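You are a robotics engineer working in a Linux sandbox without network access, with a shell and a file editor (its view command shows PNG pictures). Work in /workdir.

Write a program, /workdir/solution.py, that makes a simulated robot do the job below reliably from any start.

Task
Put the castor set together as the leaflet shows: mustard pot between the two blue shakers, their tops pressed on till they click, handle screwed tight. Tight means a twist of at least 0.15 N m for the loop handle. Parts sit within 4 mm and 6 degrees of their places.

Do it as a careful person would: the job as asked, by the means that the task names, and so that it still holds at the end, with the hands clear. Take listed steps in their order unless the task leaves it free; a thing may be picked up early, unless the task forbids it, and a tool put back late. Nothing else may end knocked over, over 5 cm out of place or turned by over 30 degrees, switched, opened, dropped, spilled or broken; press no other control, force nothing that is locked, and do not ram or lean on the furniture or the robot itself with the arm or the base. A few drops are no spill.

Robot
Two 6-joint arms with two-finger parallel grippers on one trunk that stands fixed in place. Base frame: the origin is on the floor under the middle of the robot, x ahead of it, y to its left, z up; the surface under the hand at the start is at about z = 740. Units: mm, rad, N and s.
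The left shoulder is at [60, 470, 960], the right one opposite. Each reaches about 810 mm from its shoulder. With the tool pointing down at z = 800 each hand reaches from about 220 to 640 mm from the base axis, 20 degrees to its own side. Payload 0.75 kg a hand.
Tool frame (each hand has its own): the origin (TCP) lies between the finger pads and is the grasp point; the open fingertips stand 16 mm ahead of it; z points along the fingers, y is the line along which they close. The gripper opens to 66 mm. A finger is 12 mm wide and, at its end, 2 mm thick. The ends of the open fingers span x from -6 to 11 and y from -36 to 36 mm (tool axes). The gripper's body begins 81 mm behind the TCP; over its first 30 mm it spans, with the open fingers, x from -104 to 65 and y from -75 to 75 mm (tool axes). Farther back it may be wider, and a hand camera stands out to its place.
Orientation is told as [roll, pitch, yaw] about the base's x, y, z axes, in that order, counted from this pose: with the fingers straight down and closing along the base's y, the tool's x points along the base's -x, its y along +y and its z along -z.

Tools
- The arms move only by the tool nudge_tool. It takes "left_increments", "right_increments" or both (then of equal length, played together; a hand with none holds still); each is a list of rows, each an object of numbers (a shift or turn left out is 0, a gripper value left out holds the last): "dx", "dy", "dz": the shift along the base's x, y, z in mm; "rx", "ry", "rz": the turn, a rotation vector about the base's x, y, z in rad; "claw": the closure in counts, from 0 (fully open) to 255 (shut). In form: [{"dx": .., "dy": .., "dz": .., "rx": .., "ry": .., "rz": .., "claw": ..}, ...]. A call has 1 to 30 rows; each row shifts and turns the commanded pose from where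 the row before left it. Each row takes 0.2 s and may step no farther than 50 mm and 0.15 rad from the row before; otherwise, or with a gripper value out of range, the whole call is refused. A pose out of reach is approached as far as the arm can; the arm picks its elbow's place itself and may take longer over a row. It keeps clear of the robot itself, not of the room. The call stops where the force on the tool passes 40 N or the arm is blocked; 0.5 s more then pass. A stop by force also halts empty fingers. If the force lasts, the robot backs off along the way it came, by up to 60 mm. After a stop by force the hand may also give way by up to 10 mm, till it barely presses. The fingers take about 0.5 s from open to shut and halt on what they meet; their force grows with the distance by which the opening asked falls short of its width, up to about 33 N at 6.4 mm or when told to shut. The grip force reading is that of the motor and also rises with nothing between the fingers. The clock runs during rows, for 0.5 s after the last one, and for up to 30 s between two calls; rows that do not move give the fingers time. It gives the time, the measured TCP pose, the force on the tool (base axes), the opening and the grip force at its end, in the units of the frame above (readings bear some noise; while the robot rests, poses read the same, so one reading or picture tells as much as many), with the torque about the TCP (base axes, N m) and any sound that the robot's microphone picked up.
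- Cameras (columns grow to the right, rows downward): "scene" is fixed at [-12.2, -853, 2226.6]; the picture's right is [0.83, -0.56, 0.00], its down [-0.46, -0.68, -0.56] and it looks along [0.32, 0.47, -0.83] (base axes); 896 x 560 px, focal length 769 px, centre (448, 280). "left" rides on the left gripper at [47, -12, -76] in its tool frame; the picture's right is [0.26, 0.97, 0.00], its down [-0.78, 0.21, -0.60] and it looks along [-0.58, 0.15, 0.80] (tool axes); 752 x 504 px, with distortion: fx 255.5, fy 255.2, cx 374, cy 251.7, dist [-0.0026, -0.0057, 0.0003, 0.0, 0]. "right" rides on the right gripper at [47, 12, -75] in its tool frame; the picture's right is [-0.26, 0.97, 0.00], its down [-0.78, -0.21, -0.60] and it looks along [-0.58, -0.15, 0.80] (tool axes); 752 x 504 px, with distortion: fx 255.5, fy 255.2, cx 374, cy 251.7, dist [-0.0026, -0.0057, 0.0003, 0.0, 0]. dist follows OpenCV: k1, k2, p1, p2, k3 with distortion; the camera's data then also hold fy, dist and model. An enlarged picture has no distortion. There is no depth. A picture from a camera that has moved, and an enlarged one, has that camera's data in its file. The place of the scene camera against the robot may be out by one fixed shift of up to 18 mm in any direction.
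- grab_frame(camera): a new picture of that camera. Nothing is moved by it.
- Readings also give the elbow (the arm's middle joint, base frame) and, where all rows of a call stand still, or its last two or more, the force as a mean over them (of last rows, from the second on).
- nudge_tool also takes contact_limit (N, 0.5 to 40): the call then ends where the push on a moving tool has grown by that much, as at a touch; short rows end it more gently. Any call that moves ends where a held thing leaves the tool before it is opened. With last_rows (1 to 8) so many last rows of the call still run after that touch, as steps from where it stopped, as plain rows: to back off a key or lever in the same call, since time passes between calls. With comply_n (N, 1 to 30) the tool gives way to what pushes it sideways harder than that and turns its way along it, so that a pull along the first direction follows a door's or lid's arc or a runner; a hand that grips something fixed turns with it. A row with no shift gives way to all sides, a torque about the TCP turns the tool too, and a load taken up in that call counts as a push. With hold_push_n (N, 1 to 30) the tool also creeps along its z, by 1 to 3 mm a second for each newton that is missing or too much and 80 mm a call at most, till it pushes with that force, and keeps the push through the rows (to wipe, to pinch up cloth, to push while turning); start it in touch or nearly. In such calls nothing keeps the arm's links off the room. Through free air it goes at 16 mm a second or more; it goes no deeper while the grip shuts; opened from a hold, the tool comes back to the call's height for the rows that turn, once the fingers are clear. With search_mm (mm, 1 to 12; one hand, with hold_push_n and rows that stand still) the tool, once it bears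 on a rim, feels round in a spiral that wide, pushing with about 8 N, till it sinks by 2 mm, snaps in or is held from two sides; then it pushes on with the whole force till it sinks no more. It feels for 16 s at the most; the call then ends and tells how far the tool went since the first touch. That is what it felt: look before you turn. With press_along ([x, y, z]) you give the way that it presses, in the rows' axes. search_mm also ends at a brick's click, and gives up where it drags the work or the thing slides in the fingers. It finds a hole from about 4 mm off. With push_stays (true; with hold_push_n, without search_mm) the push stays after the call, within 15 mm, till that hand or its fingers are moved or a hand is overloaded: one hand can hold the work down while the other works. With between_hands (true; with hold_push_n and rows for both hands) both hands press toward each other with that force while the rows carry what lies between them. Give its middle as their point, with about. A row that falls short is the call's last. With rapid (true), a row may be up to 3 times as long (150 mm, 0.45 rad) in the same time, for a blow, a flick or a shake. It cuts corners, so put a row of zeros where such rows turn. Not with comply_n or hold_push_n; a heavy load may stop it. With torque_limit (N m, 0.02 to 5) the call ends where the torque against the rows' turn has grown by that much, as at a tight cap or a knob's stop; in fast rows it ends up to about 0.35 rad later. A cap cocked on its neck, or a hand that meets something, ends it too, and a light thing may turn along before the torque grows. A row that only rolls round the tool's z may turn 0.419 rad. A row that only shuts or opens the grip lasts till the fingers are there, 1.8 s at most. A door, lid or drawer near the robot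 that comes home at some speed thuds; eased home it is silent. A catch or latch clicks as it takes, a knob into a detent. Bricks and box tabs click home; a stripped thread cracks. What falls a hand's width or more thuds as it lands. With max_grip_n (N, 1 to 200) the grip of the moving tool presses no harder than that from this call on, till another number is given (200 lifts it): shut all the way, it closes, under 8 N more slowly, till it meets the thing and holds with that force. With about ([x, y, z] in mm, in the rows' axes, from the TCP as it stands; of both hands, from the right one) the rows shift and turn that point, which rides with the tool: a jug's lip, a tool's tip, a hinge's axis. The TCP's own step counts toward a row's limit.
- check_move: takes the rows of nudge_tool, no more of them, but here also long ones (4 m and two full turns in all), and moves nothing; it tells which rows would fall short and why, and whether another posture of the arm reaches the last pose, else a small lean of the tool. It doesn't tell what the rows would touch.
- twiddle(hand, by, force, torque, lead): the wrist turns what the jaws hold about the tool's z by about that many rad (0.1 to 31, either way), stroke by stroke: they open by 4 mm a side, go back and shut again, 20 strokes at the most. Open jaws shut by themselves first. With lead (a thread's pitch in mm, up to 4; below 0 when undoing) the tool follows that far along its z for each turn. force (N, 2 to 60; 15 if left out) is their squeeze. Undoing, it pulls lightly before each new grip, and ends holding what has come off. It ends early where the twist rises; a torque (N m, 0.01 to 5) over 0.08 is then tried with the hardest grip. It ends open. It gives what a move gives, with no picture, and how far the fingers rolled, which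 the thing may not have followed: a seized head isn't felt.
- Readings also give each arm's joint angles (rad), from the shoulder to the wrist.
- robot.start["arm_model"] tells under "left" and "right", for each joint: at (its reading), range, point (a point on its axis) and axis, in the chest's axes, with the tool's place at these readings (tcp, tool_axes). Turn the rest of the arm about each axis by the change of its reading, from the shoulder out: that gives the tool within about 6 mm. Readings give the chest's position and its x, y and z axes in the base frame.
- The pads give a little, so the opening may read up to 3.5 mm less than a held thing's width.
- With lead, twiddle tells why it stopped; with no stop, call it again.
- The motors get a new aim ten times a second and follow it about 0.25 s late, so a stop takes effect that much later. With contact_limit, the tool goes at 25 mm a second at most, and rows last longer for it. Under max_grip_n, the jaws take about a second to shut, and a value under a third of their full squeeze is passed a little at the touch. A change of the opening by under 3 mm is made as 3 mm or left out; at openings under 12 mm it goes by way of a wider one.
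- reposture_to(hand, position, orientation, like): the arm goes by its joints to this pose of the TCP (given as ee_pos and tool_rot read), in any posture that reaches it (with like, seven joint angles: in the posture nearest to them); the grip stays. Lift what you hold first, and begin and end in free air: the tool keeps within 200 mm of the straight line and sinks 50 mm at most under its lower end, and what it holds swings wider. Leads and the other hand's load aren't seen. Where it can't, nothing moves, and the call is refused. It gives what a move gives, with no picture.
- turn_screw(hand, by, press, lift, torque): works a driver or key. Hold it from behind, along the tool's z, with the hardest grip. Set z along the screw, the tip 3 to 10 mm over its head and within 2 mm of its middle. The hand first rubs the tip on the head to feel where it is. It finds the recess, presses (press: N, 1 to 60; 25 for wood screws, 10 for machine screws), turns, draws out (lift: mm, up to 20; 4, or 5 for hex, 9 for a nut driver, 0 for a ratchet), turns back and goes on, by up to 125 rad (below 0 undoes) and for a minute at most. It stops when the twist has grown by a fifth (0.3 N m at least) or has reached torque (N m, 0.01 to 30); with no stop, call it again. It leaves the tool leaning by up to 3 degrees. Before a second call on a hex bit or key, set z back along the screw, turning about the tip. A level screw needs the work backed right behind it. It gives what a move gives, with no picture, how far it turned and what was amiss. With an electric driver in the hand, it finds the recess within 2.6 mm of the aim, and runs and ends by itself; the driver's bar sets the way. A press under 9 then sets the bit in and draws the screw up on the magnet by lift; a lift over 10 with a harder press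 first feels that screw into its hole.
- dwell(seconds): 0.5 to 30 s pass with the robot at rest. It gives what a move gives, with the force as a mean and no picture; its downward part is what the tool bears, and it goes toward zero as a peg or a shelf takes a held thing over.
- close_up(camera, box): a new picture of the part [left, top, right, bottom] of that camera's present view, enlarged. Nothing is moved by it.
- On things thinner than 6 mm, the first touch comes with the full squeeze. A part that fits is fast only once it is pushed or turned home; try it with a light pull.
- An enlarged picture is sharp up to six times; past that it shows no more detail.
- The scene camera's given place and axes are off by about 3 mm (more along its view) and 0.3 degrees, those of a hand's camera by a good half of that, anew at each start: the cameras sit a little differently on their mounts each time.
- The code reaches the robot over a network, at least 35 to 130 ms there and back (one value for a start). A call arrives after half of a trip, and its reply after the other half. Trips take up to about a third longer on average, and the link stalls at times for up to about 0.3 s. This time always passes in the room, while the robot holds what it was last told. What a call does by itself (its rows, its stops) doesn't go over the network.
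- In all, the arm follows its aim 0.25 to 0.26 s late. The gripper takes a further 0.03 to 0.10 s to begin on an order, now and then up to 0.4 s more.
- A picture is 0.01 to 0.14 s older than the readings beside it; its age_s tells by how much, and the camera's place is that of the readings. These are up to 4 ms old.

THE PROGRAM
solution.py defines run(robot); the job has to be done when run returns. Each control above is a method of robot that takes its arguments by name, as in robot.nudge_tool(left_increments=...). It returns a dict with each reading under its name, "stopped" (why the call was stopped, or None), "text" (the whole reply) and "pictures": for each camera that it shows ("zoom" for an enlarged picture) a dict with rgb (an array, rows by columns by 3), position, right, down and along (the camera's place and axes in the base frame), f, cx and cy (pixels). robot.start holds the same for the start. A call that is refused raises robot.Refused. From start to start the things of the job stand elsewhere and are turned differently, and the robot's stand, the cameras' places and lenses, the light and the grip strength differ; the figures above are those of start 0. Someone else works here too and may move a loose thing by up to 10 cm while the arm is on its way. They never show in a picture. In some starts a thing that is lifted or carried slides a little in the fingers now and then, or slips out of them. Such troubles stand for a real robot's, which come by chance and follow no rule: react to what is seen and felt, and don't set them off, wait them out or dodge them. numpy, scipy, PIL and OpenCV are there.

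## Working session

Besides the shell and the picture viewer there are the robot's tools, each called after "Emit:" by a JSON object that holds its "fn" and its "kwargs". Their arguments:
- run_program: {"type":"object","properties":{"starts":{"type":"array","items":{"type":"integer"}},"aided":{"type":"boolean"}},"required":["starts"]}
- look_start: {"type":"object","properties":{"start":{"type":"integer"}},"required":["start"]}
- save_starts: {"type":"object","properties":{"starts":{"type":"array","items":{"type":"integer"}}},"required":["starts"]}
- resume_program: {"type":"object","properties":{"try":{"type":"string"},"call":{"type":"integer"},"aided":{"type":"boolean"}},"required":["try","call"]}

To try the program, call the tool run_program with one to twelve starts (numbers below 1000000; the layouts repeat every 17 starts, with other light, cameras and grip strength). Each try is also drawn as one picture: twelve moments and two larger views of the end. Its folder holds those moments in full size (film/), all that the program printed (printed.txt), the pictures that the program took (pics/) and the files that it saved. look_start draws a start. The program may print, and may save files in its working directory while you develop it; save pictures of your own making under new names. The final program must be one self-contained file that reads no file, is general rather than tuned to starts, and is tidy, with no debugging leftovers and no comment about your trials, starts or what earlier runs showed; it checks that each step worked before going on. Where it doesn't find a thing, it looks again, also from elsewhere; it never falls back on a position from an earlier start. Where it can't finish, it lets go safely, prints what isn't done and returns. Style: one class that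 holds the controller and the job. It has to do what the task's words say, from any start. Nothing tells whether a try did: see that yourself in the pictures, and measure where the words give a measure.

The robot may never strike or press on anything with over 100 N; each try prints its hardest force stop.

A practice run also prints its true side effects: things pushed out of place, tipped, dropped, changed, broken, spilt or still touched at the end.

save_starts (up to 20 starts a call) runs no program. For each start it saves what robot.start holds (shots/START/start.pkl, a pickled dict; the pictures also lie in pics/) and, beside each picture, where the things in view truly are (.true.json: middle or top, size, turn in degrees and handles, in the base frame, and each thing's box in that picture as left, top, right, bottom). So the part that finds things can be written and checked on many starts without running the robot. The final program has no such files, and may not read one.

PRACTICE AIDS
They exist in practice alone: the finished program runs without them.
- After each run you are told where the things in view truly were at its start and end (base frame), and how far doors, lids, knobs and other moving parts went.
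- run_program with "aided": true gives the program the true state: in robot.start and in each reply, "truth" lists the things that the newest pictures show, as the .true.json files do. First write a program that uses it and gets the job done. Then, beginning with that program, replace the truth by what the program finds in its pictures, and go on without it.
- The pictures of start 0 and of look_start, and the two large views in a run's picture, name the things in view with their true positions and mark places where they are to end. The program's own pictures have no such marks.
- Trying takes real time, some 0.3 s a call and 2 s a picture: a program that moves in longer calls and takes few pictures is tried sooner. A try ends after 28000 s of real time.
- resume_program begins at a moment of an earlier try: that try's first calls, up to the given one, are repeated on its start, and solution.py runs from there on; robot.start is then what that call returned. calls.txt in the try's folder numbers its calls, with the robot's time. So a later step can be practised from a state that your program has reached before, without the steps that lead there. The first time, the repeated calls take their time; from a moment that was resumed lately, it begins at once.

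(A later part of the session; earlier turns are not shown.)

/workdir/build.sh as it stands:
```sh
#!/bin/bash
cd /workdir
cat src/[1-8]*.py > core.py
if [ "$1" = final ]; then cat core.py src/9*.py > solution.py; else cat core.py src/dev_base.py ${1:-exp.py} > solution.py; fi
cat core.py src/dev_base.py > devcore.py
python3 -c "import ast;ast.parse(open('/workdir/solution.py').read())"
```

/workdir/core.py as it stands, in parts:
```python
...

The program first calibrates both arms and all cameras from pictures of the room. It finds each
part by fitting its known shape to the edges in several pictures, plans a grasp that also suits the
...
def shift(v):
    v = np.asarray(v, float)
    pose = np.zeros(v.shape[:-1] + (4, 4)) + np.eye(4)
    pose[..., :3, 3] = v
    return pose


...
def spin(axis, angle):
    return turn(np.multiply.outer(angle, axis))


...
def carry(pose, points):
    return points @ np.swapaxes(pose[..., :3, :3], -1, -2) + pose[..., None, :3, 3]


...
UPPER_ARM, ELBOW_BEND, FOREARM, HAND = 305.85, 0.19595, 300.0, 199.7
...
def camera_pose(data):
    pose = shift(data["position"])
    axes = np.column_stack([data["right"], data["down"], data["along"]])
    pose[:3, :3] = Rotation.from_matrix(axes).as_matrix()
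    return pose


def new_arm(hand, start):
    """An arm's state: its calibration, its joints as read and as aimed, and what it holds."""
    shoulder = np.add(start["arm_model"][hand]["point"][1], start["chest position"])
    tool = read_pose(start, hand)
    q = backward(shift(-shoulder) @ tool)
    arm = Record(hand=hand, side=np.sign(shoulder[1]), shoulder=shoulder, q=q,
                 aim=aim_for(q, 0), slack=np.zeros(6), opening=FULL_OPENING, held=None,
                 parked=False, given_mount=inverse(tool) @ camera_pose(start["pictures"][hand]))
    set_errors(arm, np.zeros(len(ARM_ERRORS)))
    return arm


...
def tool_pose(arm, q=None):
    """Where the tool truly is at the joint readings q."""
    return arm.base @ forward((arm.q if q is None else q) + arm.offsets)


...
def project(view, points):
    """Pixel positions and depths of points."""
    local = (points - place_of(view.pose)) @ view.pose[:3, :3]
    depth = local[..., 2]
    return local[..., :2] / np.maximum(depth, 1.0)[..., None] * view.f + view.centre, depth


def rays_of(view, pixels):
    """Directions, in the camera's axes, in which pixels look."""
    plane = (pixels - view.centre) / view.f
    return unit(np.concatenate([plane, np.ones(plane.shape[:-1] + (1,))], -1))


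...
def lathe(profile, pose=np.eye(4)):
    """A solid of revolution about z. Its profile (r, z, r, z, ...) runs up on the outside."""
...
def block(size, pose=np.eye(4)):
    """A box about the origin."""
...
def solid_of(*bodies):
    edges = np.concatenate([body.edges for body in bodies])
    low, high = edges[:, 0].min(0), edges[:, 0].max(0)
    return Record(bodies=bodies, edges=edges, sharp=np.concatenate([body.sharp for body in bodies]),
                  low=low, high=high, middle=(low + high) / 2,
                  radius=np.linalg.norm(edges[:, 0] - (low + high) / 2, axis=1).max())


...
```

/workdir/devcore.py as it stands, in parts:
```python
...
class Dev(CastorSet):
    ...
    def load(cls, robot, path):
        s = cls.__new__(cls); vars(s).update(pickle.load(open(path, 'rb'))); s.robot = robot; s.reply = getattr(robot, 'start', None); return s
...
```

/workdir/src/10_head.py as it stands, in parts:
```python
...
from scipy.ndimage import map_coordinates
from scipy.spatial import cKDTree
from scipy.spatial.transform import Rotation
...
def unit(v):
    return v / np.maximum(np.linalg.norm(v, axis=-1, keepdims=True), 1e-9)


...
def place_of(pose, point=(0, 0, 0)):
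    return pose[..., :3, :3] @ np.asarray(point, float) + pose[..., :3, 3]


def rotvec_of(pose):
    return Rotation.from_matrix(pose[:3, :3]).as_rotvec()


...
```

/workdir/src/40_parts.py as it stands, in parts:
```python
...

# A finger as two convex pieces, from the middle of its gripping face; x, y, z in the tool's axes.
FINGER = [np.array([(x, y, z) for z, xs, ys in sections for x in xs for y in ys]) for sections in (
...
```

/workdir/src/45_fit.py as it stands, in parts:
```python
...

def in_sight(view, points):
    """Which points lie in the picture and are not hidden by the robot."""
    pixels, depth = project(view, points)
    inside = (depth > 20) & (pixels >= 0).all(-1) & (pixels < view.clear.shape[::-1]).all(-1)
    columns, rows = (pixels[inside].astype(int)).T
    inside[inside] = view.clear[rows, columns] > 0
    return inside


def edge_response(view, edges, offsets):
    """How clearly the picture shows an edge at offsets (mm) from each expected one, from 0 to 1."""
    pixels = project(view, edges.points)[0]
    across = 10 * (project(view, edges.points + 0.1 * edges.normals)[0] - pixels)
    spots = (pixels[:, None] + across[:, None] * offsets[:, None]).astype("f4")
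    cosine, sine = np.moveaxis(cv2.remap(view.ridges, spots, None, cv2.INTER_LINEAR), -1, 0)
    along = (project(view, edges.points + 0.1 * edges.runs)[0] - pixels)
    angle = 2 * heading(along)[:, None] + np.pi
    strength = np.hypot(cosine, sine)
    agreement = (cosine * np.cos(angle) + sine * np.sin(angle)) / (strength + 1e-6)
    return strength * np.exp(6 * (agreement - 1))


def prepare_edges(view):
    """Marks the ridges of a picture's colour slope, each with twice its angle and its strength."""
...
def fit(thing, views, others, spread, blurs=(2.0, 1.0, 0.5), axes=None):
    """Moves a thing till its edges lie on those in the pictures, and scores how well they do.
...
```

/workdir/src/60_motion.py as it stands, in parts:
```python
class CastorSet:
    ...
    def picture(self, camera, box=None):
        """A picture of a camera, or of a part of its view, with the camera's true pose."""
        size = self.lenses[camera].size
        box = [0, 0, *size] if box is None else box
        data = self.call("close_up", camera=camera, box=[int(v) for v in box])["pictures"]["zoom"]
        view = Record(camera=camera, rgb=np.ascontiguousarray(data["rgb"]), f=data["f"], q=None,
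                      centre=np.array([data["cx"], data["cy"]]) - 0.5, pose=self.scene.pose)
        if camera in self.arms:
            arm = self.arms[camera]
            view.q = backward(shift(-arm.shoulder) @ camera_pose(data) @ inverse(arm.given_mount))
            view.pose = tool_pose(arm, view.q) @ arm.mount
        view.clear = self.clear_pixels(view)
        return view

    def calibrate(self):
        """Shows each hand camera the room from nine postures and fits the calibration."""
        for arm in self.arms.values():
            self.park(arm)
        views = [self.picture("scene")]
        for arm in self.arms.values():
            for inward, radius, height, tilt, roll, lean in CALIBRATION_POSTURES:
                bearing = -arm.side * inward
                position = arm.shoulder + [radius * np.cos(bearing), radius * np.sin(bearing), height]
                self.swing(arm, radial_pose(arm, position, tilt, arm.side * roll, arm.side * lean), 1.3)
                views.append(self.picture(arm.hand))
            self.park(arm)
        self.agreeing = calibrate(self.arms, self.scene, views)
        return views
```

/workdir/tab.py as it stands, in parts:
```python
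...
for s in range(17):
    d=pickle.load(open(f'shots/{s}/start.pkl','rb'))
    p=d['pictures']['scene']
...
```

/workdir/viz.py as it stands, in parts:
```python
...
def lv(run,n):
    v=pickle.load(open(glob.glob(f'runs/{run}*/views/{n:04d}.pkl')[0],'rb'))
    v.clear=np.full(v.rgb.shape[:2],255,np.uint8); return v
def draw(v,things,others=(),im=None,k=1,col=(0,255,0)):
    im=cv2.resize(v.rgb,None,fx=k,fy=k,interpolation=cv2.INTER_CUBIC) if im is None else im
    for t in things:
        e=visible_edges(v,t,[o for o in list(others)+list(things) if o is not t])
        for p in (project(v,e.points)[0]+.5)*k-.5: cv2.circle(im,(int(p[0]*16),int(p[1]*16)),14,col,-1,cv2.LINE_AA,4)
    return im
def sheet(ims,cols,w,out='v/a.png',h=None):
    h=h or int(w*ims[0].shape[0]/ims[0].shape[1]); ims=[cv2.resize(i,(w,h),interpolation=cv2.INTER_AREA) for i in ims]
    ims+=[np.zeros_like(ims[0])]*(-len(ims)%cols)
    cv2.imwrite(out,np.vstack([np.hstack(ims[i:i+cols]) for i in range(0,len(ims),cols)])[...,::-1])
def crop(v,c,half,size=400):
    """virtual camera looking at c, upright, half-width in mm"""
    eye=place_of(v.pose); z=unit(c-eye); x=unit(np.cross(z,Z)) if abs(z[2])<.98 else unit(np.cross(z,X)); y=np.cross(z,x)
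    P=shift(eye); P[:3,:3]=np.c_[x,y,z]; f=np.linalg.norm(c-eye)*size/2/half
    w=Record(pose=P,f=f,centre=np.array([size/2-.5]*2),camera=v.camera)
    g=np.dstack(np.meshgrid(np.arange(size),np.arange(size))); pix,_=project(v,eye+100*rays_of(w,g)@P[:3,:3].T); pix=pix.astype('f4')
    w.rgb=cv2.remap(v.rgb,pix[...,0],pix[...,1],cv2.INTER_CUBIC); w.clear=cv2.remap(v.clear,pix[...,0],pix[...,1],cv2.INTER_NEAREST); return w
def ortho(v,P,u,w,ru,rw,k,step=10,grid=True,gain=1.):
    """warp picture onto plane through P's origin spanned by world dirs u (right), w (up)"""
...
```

View /workdir/v/a.png

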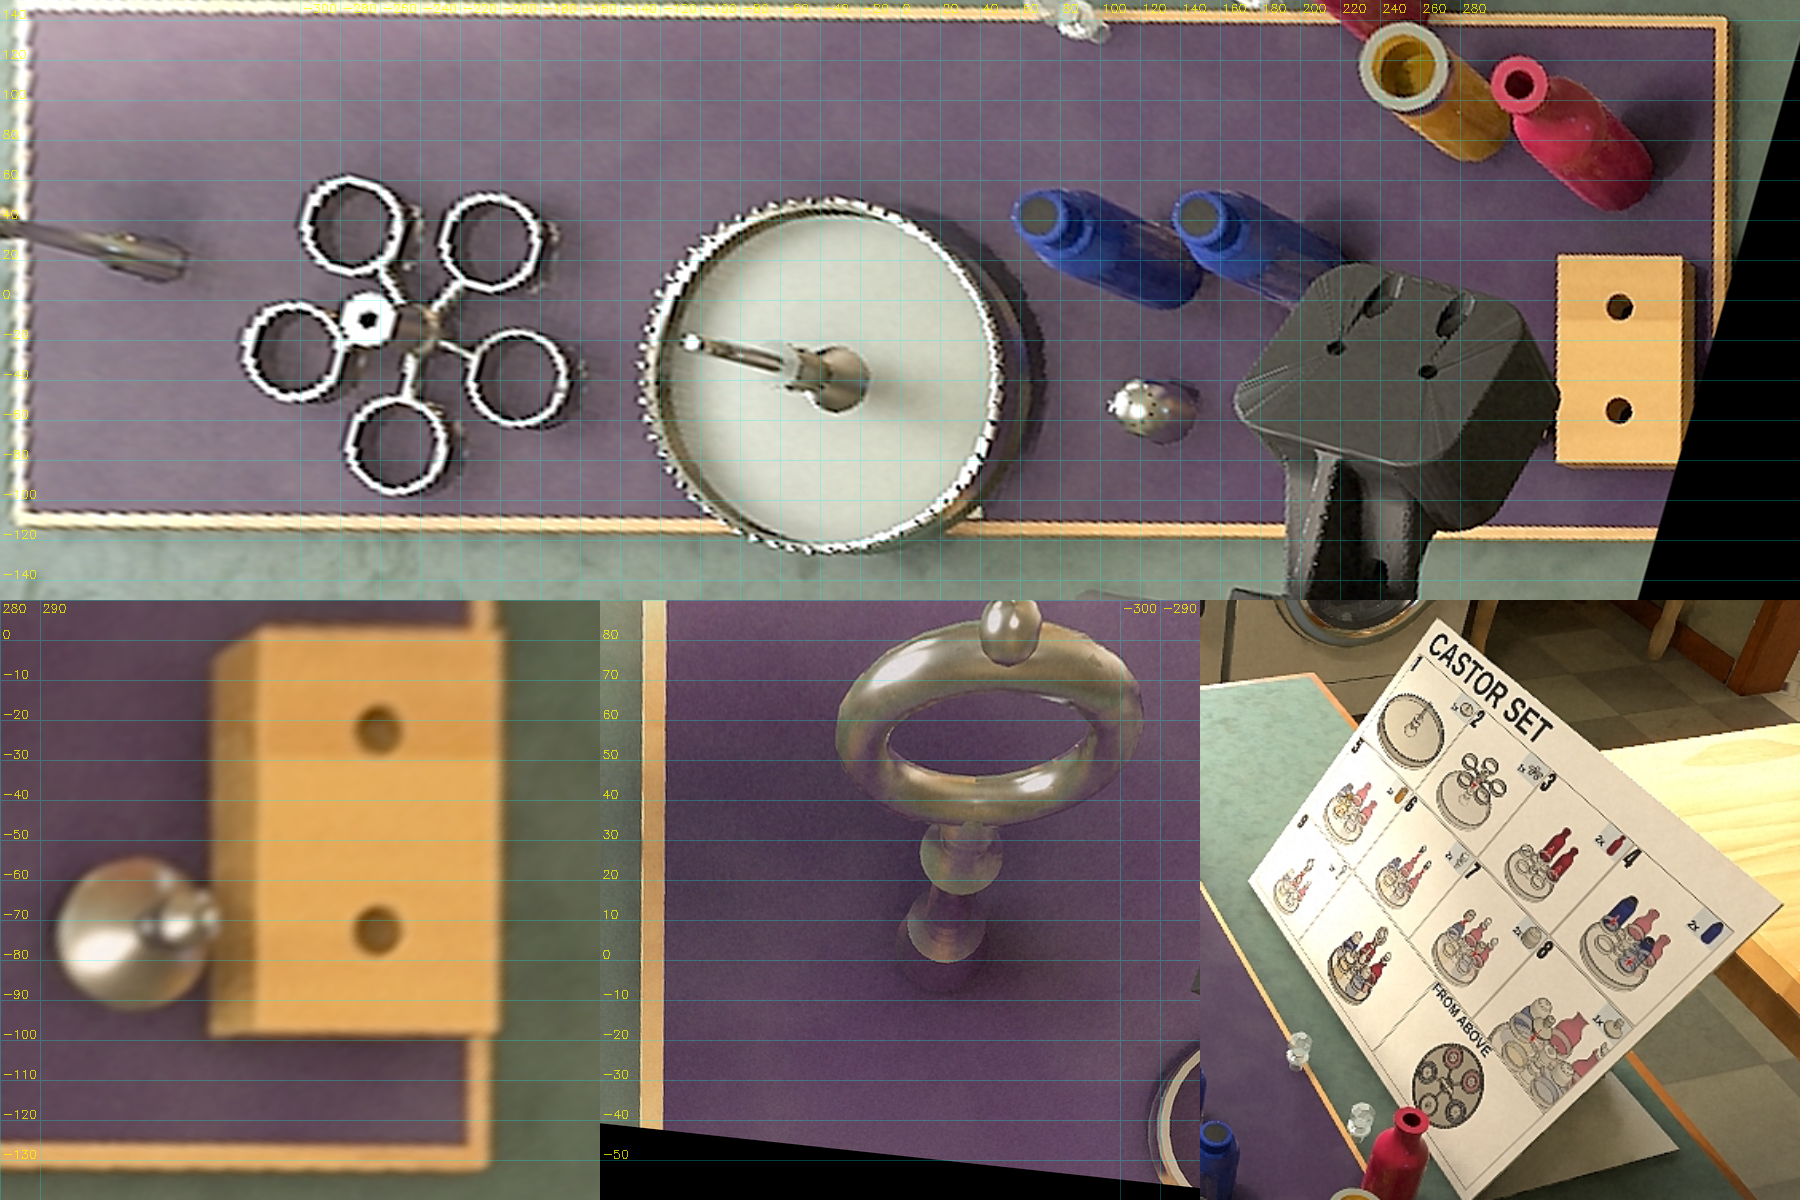

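```bash
cd /workdir; cat > t7.py <<'E'
from viz import *
from scipy.optimize import least_squares
st=pickle.load(open('runs/007_start2/state_cal.pkl','rb'))
v=lv('007',3); v.pose=st['scene'].pose
px=np.array([[668.2,32.2],[885,212.8],[550.3,198.2],[652.5,400]])
def pose(p): return shift([p[0],p[1],740.5])@spin(Z,p[2])@spin(Y,p[3])
def res(p): return (project(v,carry(pose(p),np.array([[0,p[4]/2,p[5]],[0,-p[4]/2,p[5]],[0,p[4]/2,0],[0,-p[4]/2,0]])))[0]-px).ravel()
r=least_squares(res,[720,-50,0,.4,420,297]); print(r.x,np.degrees(r.x[2:4]),r.fun)
V=[]
for f in sorted(glob.glob('runs/007_start2/views/*.pkl'))[1:19]:
    w=pickle.load(open(f,'rb')); a=st['arms'][w.camera]; w.pose=tool_pose(a,w.q)@a.mount; w.clear=np.full(w.rgb.shape[:2],255,'u1'); V.append(w)
P=pose(r.x); W,H=r.x[4:]
t=Record(solid=solid_of(block([3,W,H],shift([1.5,0,H/2]))),pose=P)
sheet([draw(w,[t]) for w in (v,V[7],V[13],V[15])]+[draw(lv('008',233),[t]),draw(lv('007',167),[t])],3,630,h=420)
E
python3 t7.py
```

```text
[688.86 -79.95  -0.     0.59 422.41 316.21] [-0.01 33.79] [ 8.68 -1.83 -6.67 -0.33 -8.45 -1.66  6.98  3.21]
```

View /workdir/v/a.png

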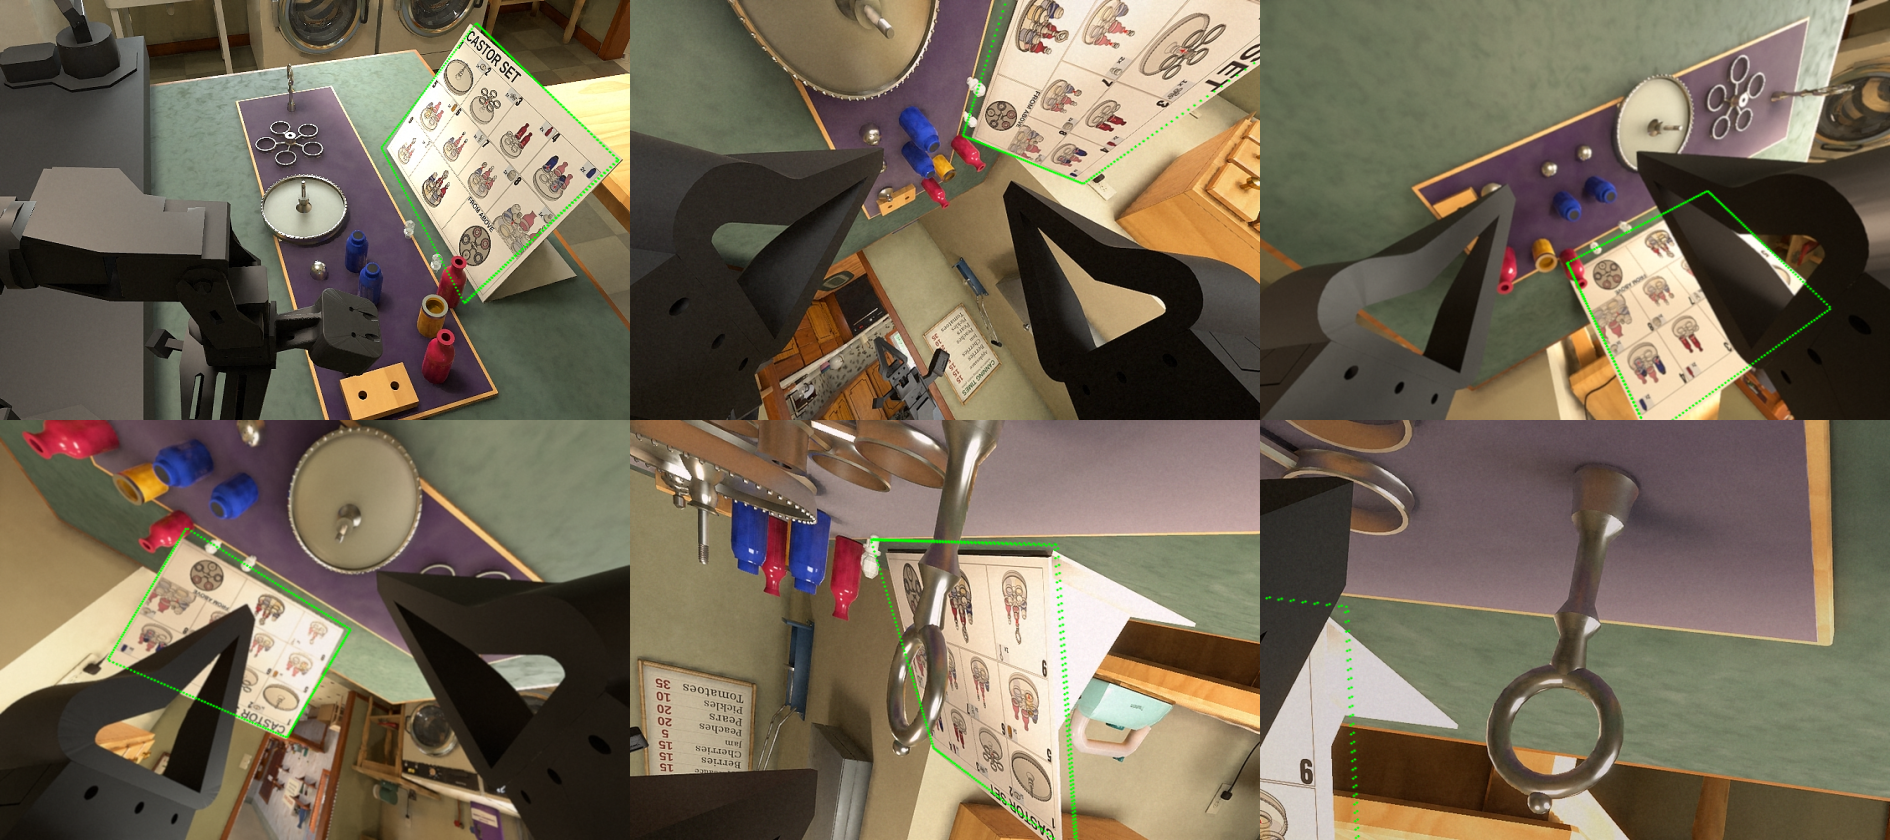

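```bash
cd /workdir; python3 - <<'E'
s=open('src/45_fit.py').read()
a=s.index('def in_sight'); b=s.index('def edge_response')
s=s[:a]+'''def in_sight(view, points):
    """Which points lie in the picture and are not hidden by the robot."""
    pixels, depth = project(view, points)
    seen = (depth > 20) & (pixels >= 0).all(-1) & (pixels < view.size - 1).all(-1)
    eye = place_of(view.pose)
    for planes in view.blockers:
        heights = planes[:, :3] @ eye + planes[:, 3]
        rates = (points[seen] - eye) @ planes[:, :3].T + 1e-9
        shares = -heights / rates
        enters = np.where(rates < 0, shares, 0).max(-1)
        seen[seen] = enters > np.where(rates > 0, shares, 1).min(-1).clip(None, 1)
    return seen


def clear_pixels(view):
    """The mask of the pixels that do not show the robot."""
    grid = np.dstack(np.meshgrid(*(np.linspace(1, size - 2, size // 4) for size in view.size)))
    far = carry(view.pose, 1500 * rays_of(view, grid.reshape(-1, 2)))
    return cv2.resize(in_sight(view, far).reshape(grid.shape[:2]).astype(np.uint8), view.size)


'''+s[b:]
open('src/45_fit.py','w').write(s)
s=open('src/40_parts.py').read()
a=s.index('# A finger')
s=s[:a]+'''BOARD = solid_of(block([840, 260, 8], shift(-5 * Z)), block([828, 248, 1.2], shift(-0.6 * Z)),
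                 block([60, 102, 16], shift([374, -47, 8])), lathe([0, 0, 3.5, 0, 3.5, 12, 0, 12], shift(-345 * X)))

# Convex pieces of the gripper in the tool's axes, each as sections (z, range of x, range of y).
FINGER = [[(15.5, (-3.5, 6.5), (0, 2)), (-36, (-21.5, 18), (4.3, 24)), (-57, (-28, 22), (6.2, 26))],
          [(-38, (0, 18), (4.5, 24.5)), (-46, (0, 25.5), (5.2, 26)), (-57, (-28, 27.5), (6.2, 26)),
           (-80, (-21, 21), (7, 26))]]
HAND_BODY = [[(-74, (-22, 22), (-76, 76)), (-103, (-22, 22), (-76, 76))],
             [(-72, (20, 63), (-25, 25)), (-97, (20, 63), (-25, 25))],
             [(-93, (-108, -90), (-25, 25)), (-118, (-118, 0), (-25, 25)), (-142, (-80, 0), (-25, 25))],
             [(-103, (-38, 30), (-36, 36)), (-230, (-45, 45), (-45, 45))]]
SIGHT_STEPS = np.r_[np.arange(1.5, 30, 1.5), np.arange(30, 200, 4.0)]


def corners_of(sections):
    return np.array([(x, y, z) for z, xs, ys in sections for x in xs for y in ys], float)


def finger_pieces(opening):
    return [(corners_of(piece) + opening / 2 * Y) * [1, side, 1] for piece in FINGER for side in (-1, 1)]


def arm_pieces(arm):
    """Convex pieces that enclose an arm's links and hand, as their corners in the base frame."""
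    q, tool = arm.q + arm.offsets, tool_pose(arm)
    elbow = place_of(arm.base @ spin(Z, q[0]) @ spin(Y, q[1] + ELBOW_BEND), UPPER_ARM * Z)
    joints = [arm.shoulder - 130 * Z, arm.shoulder, elbow, place_of(tool, -HAND * Z)]
    ball = 58 * unit(np.array(list(product((-1.0, 0.0, 1.0), repeat=3))))
    return ([np.r_[a + ball, b + ball] for a, b in zip(joints, joints[1:])]
            + [carry(tool, piece) for piece in finger_pieces(arm.opening) + [*map(corners_of, HAND_BODY)]])


def planes_of(corners, margin):
    return np.unique(ConvexHull(corners).equations.round(5), axis=0) - [0, 0, 0, margin]


'''
open('src/40_parts.py','w').write(s)
s=open('src/10_head.py').read().replace('import cKDTree','import ConvexHull'); open('src/10_head.py','w').write(s)
s=open('src/60_motion.py').read()
s=s.replace('''        view.clear = self.clear_pixels(view)
''','''        view.size, view.blockers = np.array(view.rgb.shape[1::-1]), self.blockers(camera)
        view.clear = clear_pixels(view)
''').replace('''    def calibrate(self):''','''    def blockers(self, camera):
        """The planes of those pieces of the robot that can be in a camera's way."""
        own = self.arms.get(camera)
        pieces = [planes_of(piece, 4) for arm in self.arms.values() if arm is not own for piece in arm_pieces(arm)]
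        if own:
            pieces += [planes_of(carry(tool_pose(own), piece), 0.8) for piece in finger_pieces(own.opening)]
        return pieces

    def calibrate(self):''')
open('src/60_motion.py','w').write(s)
s=open('viz.py').read()
s=s.replace("    v.clear=np.full(v.rgb.shape[:2],255,np.uint8); return v","""    v.size=np.array(v.rgb.shape[1::-1])
    if not hasattr(v,'blockers'): v.blockers=[] if v.camera=='scene' else [planes_of(carry(v.tools[v.camera],p),.8) for p in finger_pieces(v.openings[v.camera])]
    v.clear=clear_pixels(v); return v""").replace("camera=v.camera)","camera=v.camera,size=np.array([size,size]),blockers=v.blockers)")
open('viz.py','w').write(s)
E
./build.sh; cat > t7.py <<'E'
from viz import *
st=pickle.load(open('runs/007_start2/state_cal.pkl','rb'))
V=[]
for f in sorted(glob.glob('runs/007_start2/views/*.pkl'))[:19]:
    w=lv('007',int(f[-8:-4]))
    if w.camera=='scene': w.pose=st['scene'].pose
    else:
        a=st['arms'][w.camera]; w.pose=tool_pose(a,w.q)@a.mount; w.blockers=[planes_of(carry(tool_pose(a,w.q),p),.8) for p in finger_pieces(66)]; w.clear=clear_pixels(w)
    V.append(prepare_edges(w))
B=Record(solid=BOARD,pose=shift([523,-33,749])@spin(Z,np.radians(-88))); t0=time.time()
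fit(B,V,[],[3,3,3,.005,.005,.005],(2,1.5,1)); print(place_of(B.pose),np.degrees(rotvec_of(B.pose@spin(Z,np.radians(88)))),B.score,time.time()-t0)
def mk(W,H): return solid_of(block([2,W,H],shift([1,0,H/2])))
t=Record(solid=mk(400,300),pose=shift([715,-75,741])@spin(Z,-.05)@spin(Y,.5))
for it in range(2):
    fit(t,V,[],[10,10,3,.01,.05,.05],(6,4,3,2)); print(place_of(t.pose),np.degrees(Rotation.from_matrix(t.pose[:3,:3]).as_euler('xyz')),t.score)
    R=[]
    for W,H in ([(W,H) for W in (380,400,420) for H in (270,285,300,315)] if it==0 else [(bw+a,bh+b) for a in (-6,0,6) for b in (-6,-3,0,3,6)]):
        u=fit(Record(solid=mk(W,H),pose=t.pose),V[::2],[],[5,5,5,.01,.03,.03],(3,2,1.5)); R.append((u.score,W,H,u))
    R.sort(key=lambda r:-r[0]); print([(round(r[0],2),r[1],r[2]) for r in R[:5]]); _,bw,bh,t=R[0]
print(place_of(t.pose),np.degrees(Rotation.from_matrix(t.pose[:3,:3]).as_euler('xyz')),t.score)
sheet([draw(w,[t,B]) for w in (V[0],V[8],V[14],V[16])]+[draw(lv('008',233),[t,B]),draw(lv('007',167),[t,B])],3,630,h=420)
E
python3 t7.py
```

```text
[523.77 -33.   749.9 ] [-0.07 -0.03 -0.39] 0.6279791769048312 1.511117935180664
[ 707.06 -102.8   747.22] [ 0.   29.84  2.74] 0.5779082392219024
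[(np.float64(0.69), 420, 300), (np.float64(0.64), 420, 270), (np.float64(0.58), 420, 315), (np.float64(0.58), 420, 285), (np.float64(0.57), 400, 300)]
[706.01 -92.76 747.89] [ 0.05 30.01  2.87] 0.695349028245611
[(np.float64(0.69), 420, 300), (np.float64(0.66), 420, 303), (np.float64(0.63), 426, 300), (np.float64(0.62), 414, 300), (np.float64(0.62), 426, 303)]
[705.83 -92.87 748.05] [-0.02 30.06  2.75] 0.6907952893489006
```

View /workdir/v/a.png

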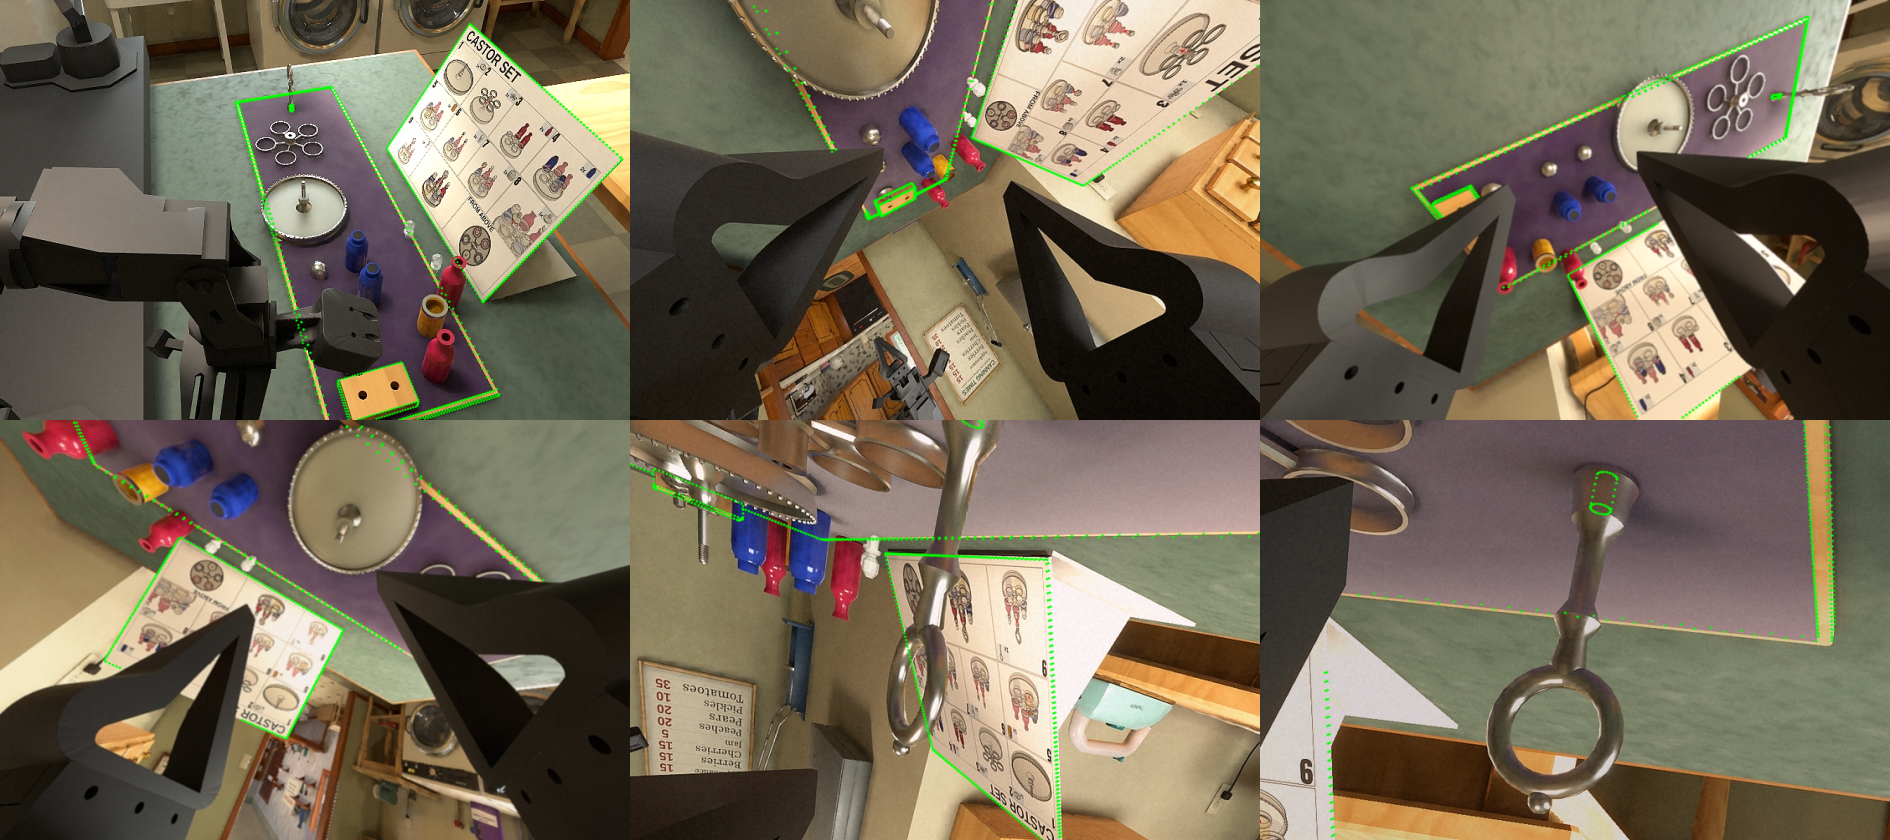

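```bash
cd /workdir; cat > t7.py <<'E'
from viz import *
ims=[]
for s in range(17):
    st=pickle.load(open(f'shots/{s}/start.pkl','rb')); p=st['pictures']['scene']
    v=Record(rgb=np.ascontiguousarray(p['rgb']),pose=camera_pose(p),f=p['f'],centre=np.array([p['cx'],p['cy']])-.5)
    im=ortho(v,np.array([300,0,740.]),X,Y,(-200,200),(-350,350),.52,50,gain=.7); cv2.putText(im,f"{s} {np.round(p['position'][:2]).astype(int)}",(25,355),0,.5,(255,255,255)); ims.append(im)
    if s<3: print(st['chest position'],st['arm_model']['right']['point'][1])
sheet(ims,9,208)
E
python3 t7.py
```

```text
[-0.2, 0.2, 959.8] [60.0, -470.0, 0.0]
[0.0, -0.1, 960.0] [60.0, -470.0, 0.0]
[0.0, 0.1, 959.9] [60.0, -470.0, 0.0]
```

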